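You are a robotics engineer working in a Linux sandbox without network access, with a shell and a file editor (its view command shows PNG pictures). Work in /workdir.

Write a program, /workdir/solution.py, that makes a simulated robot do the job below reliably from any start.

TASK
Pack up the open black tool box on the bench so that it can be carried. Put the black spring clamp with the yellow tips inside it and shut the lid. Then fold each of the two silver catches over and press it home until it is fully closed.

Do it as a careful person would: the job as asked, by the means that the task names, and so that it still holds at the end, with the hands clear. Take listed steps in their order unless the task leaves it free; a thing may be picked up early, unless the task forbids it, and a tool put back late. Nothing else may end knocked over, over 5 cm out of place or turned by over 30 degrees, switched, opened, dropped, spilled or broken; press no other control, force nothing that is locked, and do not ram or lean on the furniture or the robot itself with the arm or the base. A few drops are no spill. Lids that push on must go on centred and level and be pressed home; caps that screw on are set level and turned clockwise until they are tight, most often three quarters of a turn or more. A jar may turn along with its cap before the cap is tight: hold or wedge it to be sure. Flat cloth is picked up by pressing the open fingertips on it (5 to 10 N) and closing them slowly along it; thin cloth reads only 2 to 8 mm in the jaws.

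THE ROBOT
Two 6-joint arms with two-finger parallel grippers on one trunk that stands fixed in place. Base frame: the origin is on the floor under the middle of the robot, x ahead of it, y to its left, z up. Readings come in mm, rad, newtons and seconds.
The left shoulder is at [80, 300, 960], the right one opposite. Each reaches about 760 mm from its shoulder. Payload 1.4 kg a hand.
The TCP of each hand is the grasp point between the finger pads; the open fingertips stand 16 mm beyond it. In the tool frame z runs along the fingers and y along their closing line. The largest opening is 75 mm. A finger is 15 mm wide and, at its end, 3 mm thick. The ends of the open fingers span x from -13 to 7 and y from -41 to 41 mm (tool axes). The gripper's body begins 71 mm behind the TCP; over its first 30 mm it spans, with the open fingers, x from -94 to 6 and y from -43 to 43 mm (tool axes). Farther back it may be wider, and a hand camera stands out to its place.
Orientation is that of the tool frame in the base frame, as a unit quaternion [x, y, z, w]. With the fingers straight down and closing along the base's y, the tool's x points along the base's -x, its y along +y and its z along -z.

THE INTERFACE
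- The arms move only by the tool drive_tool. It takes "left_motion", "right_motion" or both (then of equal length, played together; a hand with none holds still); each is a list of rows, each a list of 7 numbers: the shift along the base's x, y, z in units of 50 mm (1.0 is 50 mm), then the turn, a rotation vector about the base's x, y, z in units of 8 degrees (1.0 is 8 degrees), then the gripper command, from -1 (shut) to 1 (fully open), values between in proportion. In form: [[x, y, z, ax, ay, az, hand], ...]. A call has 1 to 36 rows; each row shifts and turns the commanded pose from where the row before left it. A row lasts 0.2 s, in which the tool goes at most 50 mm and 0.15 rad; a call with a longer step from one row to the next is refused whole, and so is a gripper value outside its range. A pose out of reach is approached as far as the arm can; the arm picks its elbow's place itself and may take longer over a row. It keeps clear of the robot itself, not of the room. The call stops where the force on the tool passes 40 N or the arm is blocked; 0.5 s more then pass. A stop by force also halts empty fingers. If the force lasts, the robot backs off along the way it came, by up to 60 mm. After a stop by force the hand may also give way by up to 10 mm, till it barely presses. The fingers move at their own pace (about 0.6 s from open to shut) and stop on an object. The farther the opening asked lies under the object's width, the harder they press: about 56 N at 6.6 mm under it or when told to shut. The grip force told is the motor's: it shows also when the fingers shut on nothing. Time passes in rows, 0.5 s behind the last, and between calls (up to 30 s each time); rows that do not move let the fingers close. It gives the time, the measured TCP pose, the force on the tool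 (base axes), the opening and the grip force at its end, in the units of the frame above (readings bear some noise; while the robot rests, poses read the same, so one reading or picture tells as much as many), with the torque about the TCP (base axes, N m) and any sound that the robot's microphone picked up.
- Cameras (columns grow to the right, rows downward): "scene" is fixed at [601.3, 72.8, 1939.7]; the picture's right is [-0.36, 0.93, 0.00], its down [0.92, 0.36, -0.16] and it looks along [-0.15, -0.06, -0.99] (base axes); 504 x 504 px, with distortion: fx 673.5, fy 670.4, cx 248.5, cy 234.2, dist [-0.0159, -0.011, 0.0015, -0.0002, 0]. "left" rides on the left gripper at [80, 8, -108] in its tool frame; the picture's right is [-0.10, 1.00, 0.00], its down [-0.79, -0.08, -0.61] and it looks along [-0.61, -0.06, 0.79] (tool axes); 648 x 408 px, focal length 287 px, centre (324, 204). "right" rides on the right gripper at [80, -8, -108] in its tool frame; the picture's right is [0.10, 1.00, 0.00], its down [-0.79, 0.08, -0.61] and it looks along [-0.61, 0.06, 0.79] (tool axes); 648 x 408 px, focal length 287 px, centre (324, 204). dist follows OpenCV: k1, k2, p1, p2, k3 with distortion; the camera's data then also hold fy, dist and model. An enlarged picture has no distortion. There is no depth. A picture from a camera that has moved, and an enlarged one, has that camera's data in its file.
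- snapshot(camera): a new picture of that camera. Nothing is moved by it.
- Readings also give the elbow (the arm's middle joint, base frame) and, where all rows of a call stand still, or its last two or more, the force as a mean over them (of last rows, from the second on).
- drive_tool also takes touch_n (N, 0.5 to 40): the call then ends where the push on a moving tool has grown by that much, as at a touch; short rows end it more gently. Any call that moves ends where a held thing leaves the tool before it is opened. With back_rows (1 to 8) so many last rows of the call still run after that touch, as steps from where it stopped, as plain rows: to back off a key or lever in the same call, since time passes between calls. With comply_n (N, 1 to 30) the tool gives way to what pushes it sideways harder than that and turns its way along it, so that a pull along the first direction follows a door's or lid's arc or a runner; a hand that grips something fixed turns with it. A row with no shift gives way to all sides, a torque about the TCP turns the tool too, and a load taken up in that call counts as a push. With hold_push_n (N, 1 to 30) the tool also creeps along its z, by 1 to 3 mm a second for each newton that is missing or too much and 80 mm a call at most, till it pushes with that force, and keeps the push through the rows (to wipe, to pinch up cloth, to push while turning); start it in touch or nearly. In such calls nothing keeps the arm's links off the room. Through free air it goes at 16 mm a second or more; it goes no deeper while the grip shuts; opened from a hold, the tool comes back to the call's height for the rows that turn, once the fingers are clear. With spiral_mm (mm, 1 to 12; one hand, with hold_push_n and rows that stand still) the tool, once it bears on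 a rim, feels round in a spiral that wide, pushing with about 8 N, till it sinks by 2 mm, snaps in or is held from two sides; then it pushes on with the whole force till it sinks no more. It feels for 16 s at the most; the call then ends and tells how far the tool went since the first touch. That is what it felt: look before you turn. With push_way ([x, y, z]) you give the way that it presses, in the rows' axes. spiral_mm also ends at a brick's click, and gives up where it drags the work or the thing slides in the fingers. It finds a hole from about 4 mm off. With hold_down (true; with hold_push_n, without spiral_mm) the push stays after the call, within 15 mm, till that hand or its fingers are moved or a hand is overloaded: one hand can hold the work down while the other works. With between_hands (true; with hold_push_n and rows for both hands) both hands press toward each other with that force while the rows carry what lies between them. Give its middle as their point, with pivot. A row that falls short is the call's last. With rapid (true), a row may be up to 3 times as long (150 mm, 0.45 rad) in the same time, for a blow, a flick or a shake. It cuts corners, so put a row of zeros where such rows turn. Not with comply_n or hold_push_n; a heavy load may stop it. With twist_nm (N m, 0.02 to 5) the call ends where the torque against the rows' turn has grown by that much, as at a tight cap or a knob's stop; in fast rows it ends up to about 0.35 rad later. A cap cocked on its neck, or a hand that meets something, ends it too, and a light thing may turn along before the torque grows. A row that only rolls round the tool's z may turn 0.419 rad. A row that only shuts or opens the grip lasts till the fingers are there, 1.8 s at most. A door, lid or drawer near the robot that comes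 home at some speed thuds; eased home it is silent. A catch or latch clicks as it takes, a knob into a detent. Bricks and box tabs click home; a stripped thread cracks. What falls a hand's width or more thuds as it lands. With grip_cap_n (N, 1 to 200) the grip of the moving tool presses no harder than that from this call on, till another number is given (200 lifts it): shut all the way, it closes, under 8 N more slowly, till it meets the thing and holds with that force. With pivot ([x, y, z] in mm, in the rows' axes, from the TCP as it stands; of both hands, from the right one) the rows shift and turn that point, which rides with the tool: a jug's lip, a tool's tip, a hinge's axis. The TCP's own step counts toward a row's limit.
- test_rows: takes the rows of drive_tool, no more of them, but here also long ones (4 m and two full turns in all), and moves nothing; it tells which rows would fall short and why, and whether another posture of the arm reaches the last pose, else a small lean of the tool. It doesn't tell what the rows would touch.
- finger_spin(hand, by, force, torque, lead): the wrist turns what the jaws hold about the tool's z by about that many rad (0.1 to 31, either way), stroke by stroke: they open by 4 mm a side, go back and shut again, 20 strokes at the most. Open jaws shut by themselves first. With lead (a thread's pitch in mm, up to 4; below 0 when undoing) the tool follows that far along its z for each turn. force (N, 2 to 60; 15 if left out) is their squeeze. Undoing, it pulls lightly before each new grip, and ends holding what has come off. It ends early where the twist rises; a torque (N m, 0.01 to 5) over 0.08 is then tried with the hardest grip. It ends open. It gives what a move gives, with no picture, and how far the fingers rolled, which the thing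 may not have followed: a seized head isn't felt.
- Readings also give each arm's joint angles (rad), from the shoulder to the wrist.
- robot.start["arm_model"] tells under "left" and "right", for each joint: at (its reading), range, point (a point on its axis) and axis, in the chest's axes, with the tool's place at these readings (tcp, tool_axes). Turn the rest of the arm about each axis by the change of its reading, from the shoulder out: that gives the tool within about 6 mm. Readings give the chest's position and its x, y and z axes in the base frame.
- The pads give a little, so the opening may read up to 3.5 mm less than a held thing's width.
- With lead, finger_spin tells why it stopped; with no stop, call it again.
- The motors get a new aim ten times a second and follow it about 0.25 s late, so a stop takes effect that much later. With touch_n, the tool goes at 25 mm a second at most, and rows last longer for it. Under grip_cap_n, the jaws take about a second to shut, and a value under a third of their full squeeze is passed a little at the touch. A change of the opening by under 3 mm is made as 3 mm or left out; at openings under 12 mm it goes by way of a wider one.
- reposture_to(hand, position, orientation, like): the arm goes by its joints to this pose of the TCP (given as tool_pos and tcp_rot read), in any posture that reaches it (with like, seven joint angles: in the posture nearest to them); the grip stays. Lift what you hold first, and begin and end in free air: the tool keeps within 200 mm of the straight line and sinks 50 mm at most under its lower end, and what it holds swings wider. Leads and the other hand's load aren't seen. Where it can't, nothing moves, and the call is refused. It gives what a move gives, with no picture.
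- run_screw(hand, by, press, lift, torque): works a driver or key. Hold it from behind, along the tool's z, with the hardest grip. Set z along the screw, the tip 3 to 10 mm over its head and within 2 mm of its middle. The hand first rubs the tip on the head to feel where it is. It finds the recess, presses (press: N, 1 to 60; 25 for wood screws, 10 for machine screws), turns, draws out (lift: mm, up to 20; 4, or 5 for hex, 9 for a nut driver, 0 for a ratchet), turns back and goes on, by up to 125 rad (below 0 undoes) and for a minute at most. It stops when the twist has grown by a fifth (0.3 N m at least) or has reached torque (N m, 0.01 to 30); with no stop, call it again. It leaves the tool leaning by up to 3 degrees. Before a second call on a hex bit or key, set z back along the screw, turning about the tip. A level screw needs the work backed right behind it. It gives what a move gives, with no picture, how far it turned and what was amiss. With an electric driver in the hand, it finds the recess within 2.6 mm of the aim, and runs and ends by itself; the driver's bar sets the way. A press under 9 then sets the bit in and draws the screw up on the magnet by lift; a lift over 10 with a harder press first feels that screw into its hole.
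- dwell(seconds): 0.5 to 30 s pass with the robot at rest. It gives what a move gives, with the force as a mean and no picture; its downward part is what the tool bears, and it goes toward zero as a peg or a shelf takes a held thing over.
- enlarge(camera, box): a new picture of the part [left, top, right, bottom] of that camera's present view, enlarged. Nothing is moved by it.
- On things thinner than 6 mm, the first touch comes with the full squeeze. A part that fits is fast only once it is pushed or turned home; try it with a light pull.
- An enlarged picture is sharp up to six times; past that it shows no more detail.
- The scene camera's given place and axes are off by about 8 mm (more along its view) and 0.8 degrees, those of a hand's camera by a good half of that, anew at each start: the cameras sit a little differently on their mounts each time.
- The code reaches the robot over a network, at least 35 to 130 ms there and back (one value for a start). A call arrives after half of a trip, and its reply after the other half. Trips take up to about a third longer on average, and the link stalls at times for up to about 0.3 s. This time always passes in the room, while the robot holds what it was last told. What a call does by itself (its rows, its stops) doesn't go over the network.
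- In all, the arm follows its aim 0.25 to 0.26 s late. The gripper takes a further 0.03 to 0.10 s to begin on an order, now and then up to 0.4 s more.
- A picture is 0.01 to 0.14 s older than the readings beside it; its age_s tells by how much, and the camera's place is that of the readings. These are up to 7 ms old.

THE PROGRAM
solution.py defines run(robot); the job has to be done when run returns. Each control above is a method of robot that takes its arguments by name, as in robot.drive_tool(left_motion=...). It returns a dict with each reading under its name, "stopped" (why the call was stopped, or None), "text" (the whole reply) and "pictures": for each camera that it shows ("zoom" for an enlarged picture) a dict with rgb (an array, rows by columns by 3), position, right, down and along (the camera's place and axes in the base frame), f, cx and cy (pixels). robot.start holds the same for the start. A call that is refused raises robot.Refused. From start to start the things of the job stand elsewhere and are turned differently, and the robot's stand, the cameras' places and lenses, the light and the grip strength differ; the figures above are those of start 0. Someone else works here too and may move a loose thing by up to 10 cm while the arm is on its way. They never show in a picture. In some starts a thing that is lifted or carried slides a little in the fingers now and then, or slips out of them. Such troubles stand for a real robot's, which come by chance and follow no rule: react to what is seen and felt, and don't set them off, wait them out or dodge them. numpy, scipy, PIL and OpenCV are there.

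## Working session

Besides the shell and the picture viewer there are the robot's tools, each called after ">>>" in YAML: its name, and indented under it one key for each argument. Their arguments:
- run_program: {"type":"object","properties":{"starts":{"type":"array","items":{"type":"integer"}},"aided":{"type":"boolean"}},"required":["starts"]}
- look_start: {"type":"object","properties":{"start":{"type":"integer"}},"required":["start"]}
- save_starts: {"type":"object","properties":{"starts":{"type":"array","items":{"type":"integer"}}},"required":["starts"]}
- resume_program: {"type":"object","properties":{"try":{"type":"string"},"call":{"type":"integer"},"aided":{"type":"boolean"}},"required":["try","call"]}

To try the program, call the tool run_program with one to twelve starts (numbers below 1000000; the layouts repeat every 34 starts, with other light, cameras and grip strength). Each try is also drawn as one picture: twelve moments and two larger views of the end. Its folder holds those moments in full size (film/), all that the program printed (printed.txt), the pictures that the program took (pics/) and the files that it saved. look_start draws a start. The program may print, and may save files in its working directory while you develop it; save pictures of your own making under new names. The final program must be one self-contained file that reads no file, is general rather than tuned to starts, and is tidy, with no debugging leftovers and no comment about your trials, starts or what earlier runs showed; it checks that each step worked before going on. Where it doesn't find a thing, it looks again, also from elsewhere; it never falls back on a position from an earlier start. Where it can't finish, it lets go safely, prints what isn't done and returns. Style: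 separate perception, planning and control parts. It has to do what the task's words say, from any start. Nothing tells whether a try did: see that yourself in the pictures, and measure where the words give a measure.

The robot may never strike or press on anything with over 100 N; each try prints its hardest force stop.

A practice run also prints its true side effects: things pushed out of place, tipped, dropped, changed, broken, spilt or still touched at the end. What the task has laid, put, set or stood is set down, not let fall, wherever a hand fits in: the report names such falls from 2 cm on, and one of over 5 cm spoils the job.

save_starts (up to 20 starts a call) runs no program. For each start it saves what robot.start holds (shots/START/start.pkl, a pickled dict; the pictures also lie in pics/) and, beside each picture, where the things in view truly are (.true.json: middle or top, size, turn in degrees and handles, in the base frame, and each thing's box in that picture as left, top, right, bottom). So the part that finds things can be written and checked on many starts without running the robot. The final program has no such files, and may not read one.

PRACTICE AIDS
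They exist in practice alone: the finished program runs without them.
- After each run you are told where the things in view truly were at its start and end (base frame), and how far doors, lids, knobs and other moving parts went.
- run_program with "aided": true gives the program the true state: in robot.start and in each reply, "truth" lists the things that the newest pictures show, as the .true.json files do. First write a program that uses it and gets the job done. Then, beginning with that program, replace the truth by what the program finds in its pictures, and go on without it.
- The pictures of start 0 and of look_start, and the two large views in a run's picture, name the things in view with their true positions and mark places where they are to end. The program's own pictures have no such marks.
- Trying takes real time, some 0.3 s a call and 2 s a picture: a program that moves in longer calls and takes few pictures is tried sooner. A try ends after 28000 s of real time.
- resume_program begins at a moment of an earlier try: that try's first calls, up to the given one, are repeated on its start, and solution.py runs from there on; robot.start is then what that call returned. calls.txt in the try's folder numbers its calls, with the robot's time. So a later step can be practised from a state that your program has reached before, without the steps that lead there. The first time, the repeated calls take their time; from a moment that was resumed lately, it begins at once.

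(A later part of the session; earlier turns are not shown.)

```bash
cd /workdir && cat src/p5_moves.py src/p6_control.py
```

```text
def best_first(scores, count):
    """The indices of the highest finite scores."""
    order = np.argsort(-scores)[:count]
    return order[np.isfinite(scores[order])]


def ease(arm, angles):
    """A score for postures: higher away from the joints' limits, and minus infinity too near to them."""
    margin = arm.margin(angles)
    return np.where(margin > JOINT_MARGIN, np.minimum(np.degrees(margin), 10.0), -np.inf)


def straight(arm, pose, step=8.0):
    """Postures that take the hand along a straight line to a pose."""
    change = arm.pose.change_to(pose)
    count = int(np.linalg.norm(change[:3]) / step) + 1
    return arm.angles_for(arm.pose.nudged(change * np.arange(1, count + 1)[:, None] / count))


def raised(arm, pose, height):
    """The posture above a pose, the tool leaning outward as little as the arm's reach asks."""
    _, normal = arm.kinematics.plane(arm.angles_for(pose)[0])
    leans = np.radians(np.arange(0, 50, 2))[:, None]
    angles = arm.angles_for(Pose(pose.p + height * Z + 0 * leans, turn(-leans * normal) @ pose.R))
    return angles[np.argmax(arm.margin(angles) > JOINT_MARGIN)]


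def plan_lift(arm):
    """Postures that raise a hand from the bench and draw it aside."""
    rise = max(BENCH_HEIGHT + 155 - arm.pose.p[2], 0)
    aside = np.sign(arm.kinematics.base[1]) * Y
    return [raised(arm, arm.pose.shifted(rise * (0.5 * max(share - 0.25, 0) * aside - share / 6 * X)), rise * share)
            for share in (0.25, 0.5, 0.75, 1)]


def plan_look(room, arm, target, distance, way):
    """A posture from which the hand's camera sees a point over its fingers, looking about along `way`."""
    axes = any_tool_axes(10)
    sights = axes @ arm.mount.R @ unit((0, -0.25, 1))
    angles = arm.angles_for(Pose(target - distance * sights - axes @ arm.mount.p, axes))
    scores = ease(arm, angles) + 60 * dot(sights, unit(way)) - np.linalg.norm(angles - arm.angles, axis=1)
    chosen = best_first(scores, 1000)
    free = room.clearance(arm, angles[chosen], hand_balls(FULL_OPENING)) > TRAVEL_CLEARANCE + 10
    if not free.any():
        raise Mishap(f"the {arm.side} hand finds no place to look from")
    return angles[chosen[np.argmax(free)]]


# Places to grip the clamp: x, y, heading of the closing line, width, half the span of the contacts, opening, merit.
GRIPS = np.array([(16, 0, 90, 53, 20, 75, 0), (58, 0, 90, 17, 0, 42, -9),
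                  (25, 19.5, 90, 13, 0, 32, -7), (25, -19.5, 90, 13, 0, 32, -7),
                  (-25, 24.5, 75, 14, 0, 40, -4), (-25, -24.5, 105, 14, 0, 40, -4),
                  (-48, 34, 81, 21, 3, 46, -5), (-48, -34, 99, 21, 3, 46, -5),
                  (-66, 37.5, 83, 16, 0, 42, -8), (-66, -37.5, 97, 16, 0, 42, -8)], float)
PAD_MIDDLE, TIP_HEIGHT = -2.0, 1.5


class Grasp:
    """A way to take the clamp: down at `wide` with the fingers open, then at `snug` with them nearly shut."""

    def __init__(self, grip, wide, snug, held):
        self.width, self.opening = grip[3], grip[5]
        self.wide, self.snug, self.held = wide, snug, held

    def move(self, motion):
        self.wide, self.snug = motion @ self.wide, motion @ self.snug

    def is_reached(self, hand):
        """Whether the open fingers of a hand at this pose have the place to be gripped between them."""
        miss, closing = self.wide.change_to(hand), unit(self.wide.R[:, 1] * (1, 1, 0))
        return (abs(dot(miss[:3], closing)) < (self.opening - self.width) / 2 and miss[2] < 7
                and abs(dot(miss[:3], np.cross(Z, closing))) < 9 and np.linalg.norm(miss[3:]) < 0.2)

    def way_in(self, arm):
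        """Postures from above the clamp down to it, the last of them along the fingers."""
        back = -self.wide.R[:, 2]
        return np.array([raised(arm, self.wide.shifted(along * back), up)
                         for along, up in ((50, 30), (40, 12), (28, 0), (14, 0), (0, 0))])


def hand_at_bench(axes, spot, opening):
    """Hand poses with a spot of the clamp between the pads and the lowest fingertip just above the bench,
    and how far the fingertips then reach past the spot."""
    lowest = ((finger_points(opening) - PAD_MIDDLE * X) @ axes[:, 2].T).min(0)
    along = (CLAMP_LEVEL + lowest - TIP_HEIGHT) / axes[:, 2, 2]
    return Pose(spot - PAD_MIDDLE * axes[..., 0] - along[:, None] * axes[..., 2], axes), FINGERTIP[2] - along


def grasp_options(room, arm, grip):
    """Scored grasps at one place of the clamp. A hand that closes askew turns the clamp by that much."""
    x, y, heading, width, span, opening, merit = grip
    skews = np.arange(-45, 46, 15) if span < 10 else [0]
    skew, flip, lean, pitch = grid(skews, [0, 180], np.arange(-44, 45, 4), np.arange(-63, 64, 7)).T
    yaws = np.degrees(room.clamp.yaw) + heading - 90 + skew + flip
    axes = Rotation.from_euler("ZXY", np.c_[yaws, lean, 180 + pitch], degrees=True).as_matrix()
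    spot = room.clamp.at((x, y, CLAMP_LEVEL))
    (wide, _), (snug, depth) = hand_at_bench(axes, spot, opening), hand_at_bench(axes, spot, width + 8)
    angles = arm.angles_for(wide)
    scores = (merit + 0.7 * ease(arm, angles) - (0.25 + span / 40) * np.abs(lean) - 0.12 * np.abs(skew)
              - 0.003 * pitch ** 2 + np.where(depth - span * np.abs(np.sin(np.radians(lean))) > 4, 0, -np.inf))
    chosen = best_first(scores, 800)
    hand, own, loose = hand_balls(opening), clamp_balls(), ("bench", "clamp")
    around = np.minimum(room.clearance(arm, angles[chosen], hand, loose),
                        room.gap(arm.balls(angles[chosen], hand[hand[:, 2] < -40]), ("clamp",)) - 2)
    chosen, around = chosen[around > 6][:150], around[around > 6][:150]
    turned = turn(np.radians(skew[chosen])[:, None] * Z)
    clamps = Pose(spot + turned @ (room.clamp.p - spot), turned @ room.clamp.R)
    fingers = place_balls(wide[chosen], hand[hand[:, 2] > -60])
    lying, swept = place_balls(room.clamp, own), place_balls(clamps, own)
    beside = ball_gap(fingers, lying)
    scores = (scores[chosen] + np.minimum(beside, 9) + 0.4 * np.minimum(around, 20)
              + 1.5 * np.minimum(ball_gap(fingers, room.litter), 8) + np.minimum(ball_gap(swept, room.litter), 0))
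    fit = (beside > 3) & (room.gap(swept, loose) > min(room.gap(lying, loose), 10) - 1)
    return [(scores[rank], Grasp(grip, wide[index], snug[index], snug[index].inverse() @ clamps[rank]))
            for rank, index in enumerate(chosen) if fit[rank]]


def plan_grasp(room, arm):
    """The best grasp from which the clamp can also be laid in the box."""
    options = [option for grip in GRIPS for option in grasp_options(room, arm, grip)]
    best_score, best, tried = -np.inf, None, 0
    for score, grasp in sorted(options, key=lambda option: -option[0]):
        if score < best_score or (best and tried > 25):
            break
        way_in = grasp.way_in(arm)
        if (np.isfinite(ease(arm, way_in)).all()
                and room.clearance(arm, way_in, hand_balls(grasp.opening), ("bench", "clamp")).min() > 5):
            tried += 1
            laying = plan_laying(room, arm, grasp.held, grasp.width)
            if laying and score - laying.cost > best_score:
                best_score, best = score - laying.cost, grasp
    if best is None:
        raise Mishap("the clamp lies where the hand cannot take it")
    return best


Laying = namedtuple("Laying", "cost pose way_in")


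def plan_laying(room, arm, held, width):
    """The hand's pose that lays the held clamp on the box's floor, and postures from over the rim down to it."""
    tilts = np.vstack([(0, 0, 0)] + [np.radians(tilt) * turn(heading * Z) @ X for tilt in (6, 13, 22)
                                     for heading in np.arange(8) * np.pi / 4])
    x, y, yaw, tilt = grid(np.arange(-110, 61, 24), [-20, 5, 30], np.arange(24) * np.pi / 12, range(len(tilts))).T
    axes = turn(tilts)[tilt.astype(int)] @ turn(yaw[:, None] * Z)
    load = place_balls(held, clamp_balls())
    lowest = np.vstack([clamp_balls()[:, :3], held.local(finger_points(width))]) @ axes[:, 2].T
    lowest[:len(load)] -= CLAMP_LEVEL
    drop = -lowest.min(0)
    hands = room.box @ Pose(np.c_[x, y, BOX_FLOOR + drop], axes) @ held.inverse()
    angles = arm.angles_for(hands)
    ends = np.abs(Pose(np.c_[x, y, 0 * x], axes).place([(-85, 47, 12), (-85, -47, 12), (69, 0, 12)])[..., :2]).max(1)
    spare = (np.array([BOX_HALF_LENGTH, BOX_HALF_WIDTH]) - BOX_TAPER - BOX_WALL - ends).min(1)
    costs = (0.5 * (10 - ease(arm, angles)) + 0.7 * drop + 0.3 * np.maximum(28 - spare, 0)
             + 0.5 * np.linalg.norm(angles - arm.angles, axis=1))
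    chosen = best_first(np.where(spare > 8, -costs, -np.inf), 400)
    hand, loose = np.vstack([hand_balls(min(width + 20, FULL_OPENING)), load]), ("bench", "clamp")
    gaps = room.clearance(arm, angles[chosen], hand, loose)
    costs = np.where(gaps > 10, costs[chosen] + 0.3 * np.maximum(28 - gaps, 0), np.inf)
    for rank in best_first(-costs, 20):
        pose = hands[chosen[rank]]
        way_in = np.array([raised(arm, pose, height) for height in np.linspace(BOX_HEIGHT + 40, 12, 8)])
        if np.isfinite(ease(arm, way_in)).all() and room.clearance(arm, way_in, hand, loose).min() > 10:
            return Laying(costs[rank], pose, way_in)
    return None


def plan_straddle(room, arm):
    """Hand poses that take the lid's near end between the open fingers and go down with it; the first and the
    last lie beside the box. Toward the end the fingers dip, so that the lid slides off without being dragged."""
    best_score, best = -np.inf, None
    for reach, flip in grid([175, 155, 135], [1, -1]):
        poses, lowest = [], np.degrees(46 / reach)
        for angle in np.linspace(room.lid, lowest, 20):
            dip, depth = (np.interp(angle, (lowest, 55), ends) for ends in ((np.radians(42), 0), (25, 30)))
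            edge = Pose((-LID_HALF_LENGTH, reach, (LID_HEIGHT - FULL_OPENING) / 2 + 1), turn(dip * Y))
            hand = Pose((depth - FINGERTIP[2], 0, FULL_OPENING / 2), np.column_stack([flip * Y, flip * Z, X]))
            poses.append(lid_pose(room.box, angle) @ edge @ hand)
        back = -60 * room.box.R[:, 0]
        poses = [poses[0].shifted(back), *poses, poses[-1].shifted(back)]
        angles = np.array([arm.angles_for(pose) for pose in poses])
        score = ease(arm, angles).min() + reach / 10
        if score > best_score and room.clearance(arm, angles, hand_balls(FULL_OPENING), ("lid",)).min() > 0:
            best_score, best = score, poses
    if best is None:
        raise Mishap("the lid is out of reach")
    return best


def fold_path(room, index):
    """Places of the fingertips that go in under a catch and swing it up against the lid."""
    turns, radii = np.array([(-25, 105), (-35, 78), *((angle, 54) for angle in (-48, -30)),
                             *((angle, 50) for angle in range(-12, 73, 12))], float).T
    return room.box.place(np.c_[np.full(len(turns), CATCH_PLACES[index]), radii * np.cos(np.radians(turns)),
                                radii * np.sin(np.radians(turns))] + (0, *CATCH_HINGE))


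def tip_at(tip, axes):
    """The hand's pose with its fingertips at a place."""
    return Pose(tip - axes @ FINGERTIP, axes)


def give(arm, angles, force):
    """How far the soft joints give when the fingertips push with a force."""
    return arm.kinematics.jacobian(angles, FINGERTIP)[:3].T @ force / STIFFNESS


def plan_touch(room, arm, stages, way):
    """The tool's axes for taking the shut fingertips through stages and pressing along `way` at the last.

    A stage is a place of the fingertips and the names of the room's parts that are not in the way then.
    """
    axes = any_tool_axes(7.5)
    axes = axes[axes[..., 2] @ way > 0.4]
    postures = [arm.angles_for(tip_at(tip, axes)) for tip, _ in stages]
    scores = 40 * axes[..., 2] @ way + np.min([ease(arm, angles) for angles in postures], axis=0)
    chosen = best_first(scores, 1200)
    hand = hand_balls(0)
    gaps = np.min([room.clearance(arm, angles[chosen], hand[hand[:, 2] < -5], without)
                   for angles, (_, without) in zip(postures, stages)], axis=0)
    for rank in best_first(np.where(gaps > 4, scores[chosen] + 0.8 * np.minimum(gaps, 14), -np.inf), 300):
        angles = postures[-1][chosen[rank]]
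        if arm.margin(angles + give(arm, angles, HARDEST_PUSH * way)) > 0:
            return axes[chosen[rank]]
    raise Mishap(f"the {arm.side} fingertips do not reach their place")


# ================================================================================ control

FRICTION_LAG = np.array([0.003, 0.007, 0.007, 0.006, 0.007, 0.006])  # rad
ROWS_PER_CALL = 36
MOST_PUSH_STEPS = 28
PUSH_STEP = 2.5  # N


def paced(paths, speed, rest):
    """Cuts the arms' equally long paths into rows of at most `speed` mm that start and end gently."""
    sizes = []
    for arm, path in paths.items():
        poses = arm.kinematics.forward(path)
        turns = turn_vector(poses.R[1:] @ np.swapaxes(poses.R[:-1], 1, 2))
        sizes += [np.linalg.norm(np.diff(poses.p, axis=0), axis=1), 300 * np.linalg.norm(turns, axis=1)]
    ends = np.r_[0, np.cumsum(np.max(sizes, axis=0) + 1e-6)]
    time = np.r_[np.linspace(0, 1, int(1.5 * ends[-1] / speed) + 2), np.ones(rest)]
    marks = ends[-1] * time ** 2 * (3 - 2 * time)
    return {arm: np.column_stack([np.interp(marks, ends, joint) for joint in path.T]) for arm, path in paths.items()}


def rows_for(arm, aims):
    """The rows of drive_tool that lead from the first of these aims through the others."""
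    poses = arm.kinematics.forward(aims)
    turns = np.degrees(turn_vector(poses.R[1:] @ np.swapaxes(poses.R[:-1], 1, 2)))
    grip = np.full(len(turns), 2 * arm.grip / FULL_OPENING - 1)
    return np.column_stack([np.diff(poses.p, axis=0) / 50, turns / 8, grip]).tolist()


def is_strained(arm):
    """Whether an arm pushes nearly so hard, or is so far off its aim, that the robot would stop it."""
    aimed, reached = arm.kinematics.forward(np.array([arm.aim, arm.angles])).p
    return np.linalg.norm(arm.force) > HARDEST_PUSH or np.linalg.norm(aimed - reached) > 112


class Rig:
    """Moves the arms, and counts the clicks that it hears."""

    def __init__(self, robot, room):
        self.robot, self.room, self.clicks = robot, room, 0

    def drive(self, ways, speed, rest=0):
        """Takes the arms' aims through equally long lists of joint angles; `rest` still rows follow."""
        paths = {arm: np.vstack([np.linspace(arm.aim, way[0], 10), *way[1:]]) for arm, way in ways.items()}
        steps = paced(paths, speed, rest)
        for first in range(0, len(next(iter(steps.values()))) - 1, ROWS_PER_CALL):
            aims = {arm: path[first:first + ROWS_PER_CALL + 1] for arm, path in steps.items()}
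            try:
                reply = self.robot.drive_tool(**{f"{arm.side}_motion": rows_for(arm, aims[arm]) for arm in aims})
            except self.robot.Refused as refusal:
                raise Mishap(f"a move was refused ({refusal})") from refusal
            self.clicks += reply["text"].count("click")
            for arm in self.room.arms:
                arm.read(reply)
                arm.aim = arm.angles if reply["stopped"] else aims.get(arm, [arm.aim])[-1]
            if reply["stopped"]:
                raise Mishap(f"a move was cut short ({reply['stopped']})")

    def set_grip(self, arm, opening):
        arm.grip = float(opening)
        self.drive({arm: [arm.aim]}, 10, rest=2)

    def follow(self, arm, postures, speed, touching=False):
        """Goes through postures, aiming beyond each by what friction holds the joints back.

        What else a free arm ends off its aim is sag, which the next moves make up for.
        """
        path = [arm.angles]
        for posture in postures:
            path += list(between(path[-1], posture))
        heading = np.clip(np.diff(path, axis=0) / 0.0007, -1, 1)
        self.drive({arm: path[1:] + FRICTION_LAG * heading}, speed)
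        if not touching and not arm.is_held_back:
            lag = np.where(np.abs(heading[-1]) == 1, heading[-1], (arm.aim - arm.angles) / FRICTION_LAG)
            arm.aim = arm.angles + FRICTION_LAG * lag.clip(-1, 1)

    def settle(self, arm, goal, tolerance=2.5):
        """Brings the hand right to a posture that it is near."""
        for _ in range(2):
            shifts = arm.kinematics.jacobian(arm.angles)[:3] * (goal - arm.angles)
            if np.linalg.norm(shifts.sum(1)) < tolerance:
                break
            self.follow(arm, [np.where(np.linalg.norm(shifts, axis=0) > tolerance / 2, goal, arm.angles)], 10)

    def travel(self, arm, goal):
        """Goes to a posture along a free route."""
        for stop in plan_route(self.room, arm, goal):
            self.follow(arm, [stop], 25 if len(arm.load) else 40)

    def lower(self, arm, pose):
        """Sinks to a pose, and on past it till what the hand holds rests on something."""
        for depth in (7, 14, 21):
            goal = pose.shifted(-depth * Z)
            self.follow(arm, straight(arm, goal), 5, touching=True)
            if arm.pose.p[2] - goal.p[2] > 3.5:
                return

    def press(self, ways):
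        """Pushes with the arms' fingertips along their ways, evenly and ever harder, and lets up at a click.

        The joints are aimed off by as much as the push makes them give, and the fingertips are kept from sliding.
        """
        def tip(arm):
            return arm.kinematics.forward(arm.angles) @ Pose(FINGERTIP)

        clicks, aims, tips = self.clicks, {arm: [arm.aim] for arm in ways}, {arm: tip(arm) for arm in ways}
        for _ in range(MOST_PUSH_STEPS):
            pushes = {arm: max(-dot(arm.force, way), 0) for arm, way in ways.items()}
            errors = {arm: tip(arm).change_to(tips[arm]) for arm in ways}
            missed = any(-dot(errors[arm][:3], way) > 40 + pushes[arm] for arm, way in ways.items())
            if self.clicks > clicks or missed or any(is_strained(arm) for arm in ways):
                break
            steps = {}
            for arm, way in ways.items():
                more = np.clip(min(pushes.values()) + PUSH_STEP + 1 - pushes[arm], 0, PUSH_STEP)
                slide = np.r_[0.6 * (errors[arm][:3] - way * dot(errors[arm][:3], way)), 0.3 * errors[arm][3:]]
                back = np.linalg.solve(arm.kinematics.jacobian(arm.angles, FINGERTIP), slide)
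                steps[arm] = [arm.aim + give(arm, arm.angles, more * way) + back]
            self.drive(steps, 10, rest=2)
        self.drive(aims, 12)
```

```bash
cd /workdir && cat src/p7_task.py src/p3b_eyes.py
```

```text
# =================================================================================== task

# Where each hand looks at the box from: the point looked at, the distance and the way, in the box frame.
LOOKOUTS = {"left": (((0, 100, 80), 450, (0.3, -1, -0.6)), ((0, 100, 80), 430, (0.7, -0.7, -0.9))),
            "right": (((-60, -80, 130), 430, (1, 0.3, -0.7)), ((-60, -60, 130), 430, (0.7, 0.7, -0.8)))}
SEARCH_PLACES = ((-110, 190, 0), (110, 190, 0), (0, 0, 0), (-260, 60, 0), (260, 60, 0))
LID_ANGLES = (0.0, 4.0, 8.0, 15.0, 70.0, 85.0, LID_OPEN)
LID_SPOT = (-100.0, LID_DEPTH - 22, LID_HEIGHT)
CATCH_SPOT, BRACE_SPOT = (CATCH_HINGE[0] + 15, 142.0), (LID_HINGE[1], 150.0)
STAND_OFF = 12.0
TRIES = 3


class Packer:
    """The steps of the job. Each tells whether it is known to be done, and is repeated until it is."""

    def __init__(self, robot):
        self.left, self.right = Arm(robot.start, "left"), Arm(robot.start, "right")
        self.room = Room((self.left, self.right))
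        self.eyes, self.rig = Eyes(robot, self.room), Rig(robot, self.room)
        self.grasp, self.lid_is_home = None, False

    def persist(self, step, rounds):
        """Repeats a step until it is done; gives None then, or else what stood in the way."""
        trouble = "it did not take"
        for _ in range(rounds):
            try:
                if step():
                    return None
            except Mishap as mishap:
                trouble = str(mishap)
                with suppress(Mishap):
                    self.draw_back()
        return trouble

    def draw_back(self):
        """Draws a hand that is at work on something back along its fingers."""
        if self.left.opening < 5:
            self.left.load = NO_BALLS
        for arm in self.room.arms if self.room.box else ():
            way = straight(arm, arm.pose @ Pose(-50 * Z))
            way = way[np.cumprod(arm.margin(way) > 0.02) > 0]
            gaps = self.room.clearance(arm, np.array([arm.angles, *way]), without=("lid",))
            if len(way) and self.room.clearance(arm, arm.angles) < TRAVEL_CLEARANCE and gaps.min() > min(gaps[0], 8) - 3:
                self.rig.follow(arm, way, 12, touching=True)

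    def go_to_lookout(self, arm, number=0):
        target, distance, way = LOOKOUTS[arm.side][number]
        self.rig.travel(arm, plan_look(self.room, arm, self.room.box.at(target), distance, self.room.box.R @ way))

    def take_bearings(self, arm, lids=()):
        """Brings a hand to where it sees the whole box, and sets it right by what it sees."""
        for number in range(len(LOOKOUTS[arm.side])):
            self.go_to_lookout(arm, number)
            self.eyes.watch_box()
            if self.eyes.sight_box(arm, 15, lids):
                return
        raise Mishap(f"the {arm.side} hand's camera does not find the box")

    def survey(self):
        """Lifts the hands off the bench and finds the box."""
        found = self.eyes.find_box()
        for arm in self.room.arms:
            self.rig.follow(arm, plan_lift(arm), 25)
        return found

    # ------------------------------------------------------------------------------ the clamp

    def stow_clamp(self):
        if not len(self.left.load):
            self.find_clamp()
            if self.room.is_in_box(self.room.clamp.p):
                self.room.clamp = None
                return True
            self.take_clamp()
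        self.lay_clamp()
        return False

    def find_clamp(self):
        """Looks for the clamp from above, then with the hand's camera from one place after another."""
        arm, room = self.left, self.room
        self.take_bearings(arm)
        if self.eyes.find_clamp() or self.eyes.find_clamp(arm):
            return
        for place in SEARCH_PLACES:
            with suppress(Mishap):
                self.rig.travel(arm, plan_look(room, arm, room.box.at(place), 340, -Z))
                if self.eyes.find_clamp(arm):
                    return
        raise Mishap("the clamp is not to be seen")

    def look_at_clamp(self):
        """Lets the grasp follow the clamp as the hand sees it now; tells by how much, or None if it is not seen."""
        before = self.room.clamp
        if not self.eyes.sight_clamp(self.left):
            return None
        self.grasp.move(self.room.clamp @ before.inverse())
        return before.distance_to(self.room.clamp, 80)

    def grasp_still_suits(self):
        shift = self.look_at_clamp()
        if shift is None:
            raise Mishap("the clamp is no longer where it was")
        return shift < 10

    def reach_for_clamp(self):
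        """Brings the open fingers down around the clamp, and begins anew whenever it is seen to lie otherwise."""
        arm, rig = self.left, self.rig
        for _ in range(2 * TRIES):
            grasp = self.grasp = plan_grasp(self.room, arm)
            rig.set_grip(arm, grasp.opening)
            rig.travel(arm, grasp.way_in(arm)[0])
            if not self.grasp_still_suits():
                continue
            rig.follow(arm, grasp.way_in(arm)[1:3], 12)
            for _ in range(2):
                if not self.grasp_still_suits():
                    break
                way_in = grasp.way_in(arm)
                rig.settle(arm, way_in[2])
                rig.follow(arm, way_in[3:], 8, touching=True)
                if self.look_at_clamp() is None or grasp.is_reached(arm.pose):
                    return
                rig.follow(arm, way_in[3:1:-1], 10)
            rig.follow(arm, [raised(arm, arm.pose @ Pose(-20 * Z), 30)], 12)
        raise Mishap("the fingers do not get around the clamp")

    def take_clamp(self):
        """Grips the clamp, the fingertips skimming the bench as they close, and lifts it a little."""
        self.reach_for_clamp()
        arm, rig, grasp = self.left, self.rig, self.grasp
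        way_in = grasp.way_in(arm)
        rig.follow(arm, straight(arm, grasp.snug.shifted(-4 * Z)), 5, touching=True)
        rig.set_grip(arm, grasp.width + 8)
        rig.set_grip(arm, 0)
        if not grasp.width - 9 < arm.opening < grasp.width + 7:
            rig.set_grip(arm, grasp.opening)
            rig.follow(arm, way_in[::-1], 12)
            raise Mishap("the fingers did not close on the clamp as planned")
        self.room.clamp, arm.load = None, place_balls(grasp.held, clamp_balls())
        rig.follow(arm, way_in[3:0:-1], 8)

    def check_hold(self):
        """Sees how the clamp sits in the hand; tells by how much it has slid."""
        arm, grasp, before = self.left, self.grasp, self.grasp.held
        if arm.opening < 5:
            raise Mishap("the clamp slipped out of the fingers")
        grasp.held = self.eyes.held_pose(arm, before) or before
        arm.load = place_balls(grasp.held, clamp_balls())
        return before.distance_to(grasp.held, 80)

    def lay_clamp(self):
        """Carries the clamp over the box and lays it on the floor, or puts it back if it is held too badly."""
        self.check_hold()
        for _ in range(TRIES):
            laying = plan_laying(self.room, self.left, self.grasp.held, self.grasp.width)
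            if laying is None:
                return self.put_clamp_back()
            self.rig.travel(self.left, laying.way_in[0])
            if self.check_hold() < 8 and self.eyes.watch_box() == 0:
                return self.set_clamp_down(laying.pose, laying.way_in)
        raise Mishap("the clamp keeps sliding in the fingers")

    def put_clamp_back(self):
        arm, pose = self.left, self.grasp.snug
        balls = place_balls(pose, arm.load)
        pose = pose.shifted(max(0, BENCH_HEIGHT + CLAMP_LEVEL - balls[:, 2].min()) * Z)
        way_in = np.array([raised(arm, pose @ Pose(-back * Z), 0) for back in (45, 30, 15)])
        self.rig.travel(arm, way_in[0])
        self.set_clamp_down(pose, way_in)

    def set_clamp_down(self, pose, way_in):
        arm, rig = self.left, self.rig
        rig.follow(arm, way_in[1:], 15)
        rig.lower(arm, pose)
        rig.set_grip(arm, min(arm.opening + 22, FULL_OPENING))
        arm.load = NO_BALLS
        rig.follow(arm, way_in[::-1], 15)

    # ------------------------------------------------------------------ the lid and the catches

    def shut_lid(self):
        self.take_bearings(self.left, LID_ANGLES)
        if self.room.lid == 0 and self.lid_is_home:
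            return True
        clicks = self.rig.clicks
        if self.room.lid > 45:
            self.lower_lid()
            self.lid_is_home = self.rig.clicks > clicks
        else:
            self.come_up_to(self.left, lid_pose(self.room.box, self.room.lid).at(LID_SPOT), -Z)
            self.press({self.left: -Z})
            self.lid_is_home = True
        return False

    def lower_lid(self):
        """Takes the lid's end between the open fingers and brings it down on the box."""
        arm, rig = self.right, self.rig
        rig.set_grip(arm, FULL_OPENING)
        self.take_bearings(arm)
        poses = plan_straddle(self.room, arm)
        rig.travel(arm, arm.angles_for(poses[0]))
        rig.settle(arm, arm.angles_for(poses[0]))
        rig.follow(arm, straight(arm, poses[1]), 10)
        rig.follow(arm, [arm.angles_for(pose) for pose in poses[2:-1]], 22, touching=True)
        self.room.lid = 0.0
        rig.follow(arm, straight(arm, poses[-1]), 8, touching=True)
        self.eyes.watch_box()
        self.draw_back()

    def come_up_to(self, arm, spot, way):
        """Brings the shut fingertips to stand off a spot that they are to press along `way`."""
        start = spot - 3.5 * STAND_OFF * way
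        axes = plan_touch(self.room, arm, [(start, ()), (spot, ())], way)
        self.rig.set_grip(arm, 0)
        self.rig.travel(arm, arm.angles_for(tip_at(start, axes)))
        self.stand_off(arm, spot, way, axes)

    def stand_off(self, arm, spot, way, axes):
        pose = tip_at(spot - STAND_OFF * way, axes)
        self.rig.follow(arm, straight(arm, pose), 10)
        self.rig.settle(arm, arm.angles_for(pose))

    def press(self, ways):
        """Presses from where the fingertips stand off, and backs away."""
        ends = {arm: arm.pose.shifted(-2.5 * STAND_OFF * way) for arm, way in ways.items()}
        self.rig.press(ways)
        for arm, end in ends.items():
            self.rig.follow(arm, straight(arm, end), 15)

    def close_catch(self, index):
        """Folds a catch over with the left hand and presses it home, while the right hand backs the box."""
        arm, rig, room = self.left, self.rig, self.room
        self.take_bearings(arm)
        place, inward, clicks = CATCH_PLACES[index], -room.box.R[:, 1], rig.clicks
        spot, path, own = room.box.at((place, *CATCH_SPOT)), fold_path(room, index), (f"catch {index}",)
        stages = [(tip, ()) for tip in path[:3]] + [(tip, own) for tip in (*path[3::2], spot)]
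        axes = plan_touch(room, arm, stages, inward)
        rig.set_grip(arm, 0)
        rig.travel(arm, arm.angles_for(tip_at(path[0], axes)))
        self.eyes.sight_box(arm, 5)
        rig.follow(arm, arm.angles_for(tip_at(path[:3], axes)), 10)
        rig.follow(arm, arm.angles_for(tip_at(path[3:], axes)), 10, touching=True)
        self.stand_off(arm, spot, inward, axes)
        if rig.clicks == clicks:
            self.come_up_to(self.right, room.box.at((place, *BRACE_SPOT)), -inward)
            self.press({arm: inward, self.right: -inward})
        if rig.clicks > clicks:
            room.catches[index] = 0.0
        return rig.clicks > clicks

    def stand_clear(self):
        """Sets down what is still held, and takes both hands away from the box."""
        if len(self.left.load):
            self.put_clamp_back()
        for arm in self.room.arms if self.room.box else ():
            self.go_to_lookout(arm)
        return True


def run(robot):
    packer = Packer(robot)
    steps = [("finding the tool box", packer.survey, TRIES),
             ("putting the clamp in the box", packer.stow_clamp, 3 * TRIES),
             ("shutting the lid", packer.shut_lid, 2 * TRIES),
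             ("closing the near catch", partial(packer.close_catch, 0), TRIES),
             ("closing the far catch", partial(packer.close_catch, 1), TRIES)]
    for number, (_, step, rounds) in enumerate(steps):
        trouble = packer.persist(step, rounds)
        if trouble:
            print(f"Not done: {', '.join(name for name, _, _ in steps[number:])} ({trouble}).")
            break
    trouble = packer.persist(packer.stand_clear, TRIES)
    if trouble:
        print(f"Not done: taking the hands away ({trouble}).")


class Eyes:
    """The cameras. The room is mapped as the fixed camera sees it; a hand's camera tells where that hand is in it."""

    def __init__(self, robot, room):
        self.robot, self.room, self.scene_pose = robot, room, None
        for arm in room.arms:
            self.check_mount(arm, robot.start["pictures"][arm.side])

    @staticmethod
    def check_mount(arm, picture):
        """Learns where the camera sits on a hand from a picture of its open fingers, unless that is well known."""
        if arm.mount_support < 0.8 and arm.opening > FULL_OPENING - 5:
            mount, support = fit_mount(View(picture), arm.kinematics.forward(arm.angles), arm.opening)
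            if support > max(arm.mount_support, 0.5):
                arm.mount, arm.mount_support = mount, support

    def picture(self, camera):
        return self.robot.snapshot(camera=camera)["pictures"][camera]

    def view(self, arm=None, picture=None):
        """A view from a hand's camera or else from the fixed one, with the robot masked out."""
        picture = picture or self.picture(arm.side if arm else "scene")
        view = View(picture, arm.pose @ arm.mount if arm else self.scene_pose)
        for each in self.room.arms:
            if each is arm:
                hide_hand(view, arm.pose, arm.opening)
            else:
                view.hide_balls(each.balls(each.angles, np.vstack([hand_balls(each.opening), each.load])), 14)
        return view

    def find_box(self):
        """Finds the box from above; its standing on the bench sets the fixed camera right."""
        view = self.view()
        seen = search_box(view, self.room.lid, self.room.catches)
        if seen.support < BOX_SEEN:
            return False
        self.room.box = Pose((*seen.pose.p[:2], BENCH_HEIGHT), seen.pose.R)
        self.scene_pose = Pose(self.room.box.p + seen.twist @ (view.pose.p - seen.pose.p), seen.twist @ view.pose.R)
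        return True

    def watch_box(self):
        """Follows the box from above; tells by how much it has been moved."""
        view, box = self.view(), self.room.box
        edges_for = box_edges(view, self.room.lid, self.room.catches)
        seen = max((locate(view, box.p, edges_for, box, (shift, shift, 0.1, shift / 300, 1e-4, 1e-4, 1e-4))
                    for shift in (4, 60)), key=lambda sighting: sighting.merit)
        moved = box.distance_to(seen.pose, BOX_HALF_LENGTH)
        if seen.support < BOX_SEEN or moved < 4:
            return 0.0
        self.room.box = Pose((*seen.pose.p[:2], BENCH_HEIGHT), seen.pose.R)
        return moved

    def sight_box(self, arm, doubt, lids=(), picture=None):
        """Sets a hand right, which may be off by about `doubt` mm, by how its camera sees the box.

        If the lid may also stand at other angles, it is taken to be at the one that fits best.
        """
        picture = picture or self.picture(arm.side)
        self.check_mount(arm, picture)
        view, hand, room = self.view(arm, picture), arm.pose, self.room
        spread = doubt * np.array([1, 1, 0.7, 0.001, 0.003, 0.003, 0.003])
        sightings = {lid: locate(view, hand.p, box_edges(view, lid, room.catches), room.box, spread)
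                     for lid in (room.lid, *lids)}
        lid, seen = max(sightings.items(), key=lambda item: item[1].support)
        if seen.support < BOX_SEEN or seen.count < 100:
            return False
        room.lid = lid
        arm.correct(room.box @ seen.pose.inverse() @ Pose(hand.p, seen.twist @ hand.R))
        return True

    def find_clamp(self, arm=None):
        """Searches a new view for the clamp: in the box, then on the bench around it."""
        view, room = self.view(arm), self.room
        pivot, twist = (arm.pose.p, 0.01) if arm else (None, 0.001)
        inside = search_clamp(view, pivot, room.box.at(BOX_FLOOR * Z), BOX_HALF_LENGTH, twist, in_box=True)
        hide_box(view, room.box, room.lid, room.catches)
        outside = search_clamp(view, pivot, room.box.at(150 * Y), 330, twist)
        seen = max(inside, outside, key=lambda sighting: sighting.merit)
        if seen.support < (CLAMP_SEEN if arm else CLAMP_SEEN_FROM_ABOVE) or seen.count < 40:
            return False
        floor = BENCH_HEIGHT + BOX_FLOOR * room.is_in_box(seen.pose.p)
        room.clamp = Pose((*seen.pose.p[:2], floor), seen.pose.R)
        if not arm and not room.is_in_box(seen.pose.p):
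            room.litter = find_litter(view, room.clamp)
        return True

    def sight_clamp(self, arm):
        """Looks at the clamp from close by. The box, if it shows, and the clamp's lying flat set the hand right."""
        picture, room = self.picture(arm.side), self.room
        self.sight_box(arm, 10, picture=picture)
        view, hand = self.view(arm, picture), arm.pose
        hide_box(view, room.box, room.lid, room.catches)
        seen = max(locate(view, hand.p, clamp_edges(view), room.clamp, (8, 8, 6, 0.06, 0.012, 0.012, 0.001)),
                   search_clamp(view, hand.p, room.clamp.p, 130, 0.012), key=lambda sighting: sighting.merit)
        if seen.support < CLAMP_SEEN or seen.count < 35:
            return False
        rise = (room.clamp.p[2] - seen.pose.p[2]) * Z
        arm.correct(Pose(hand.p + rise, seen.twist @ hand.R))
        room.clamp = seen.pose.shifted(rise)
        return True

    def held_pose(self, arm, guess):
        """How the clamp sits in a hand, in the tool frame; None if it is not seen there."""
        view = self.view(arm)
        fit = fit_model(view, clamp_edges(view), lambda x: guess.nudged(x).inverse() @ arm.mount,
                        (6, 4, 6, 0.08, 0.15, 0.08))
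        return guess.nudged(fit.x) if fit.support > CLAMP_SEEN and fit.count > 40 else None
```

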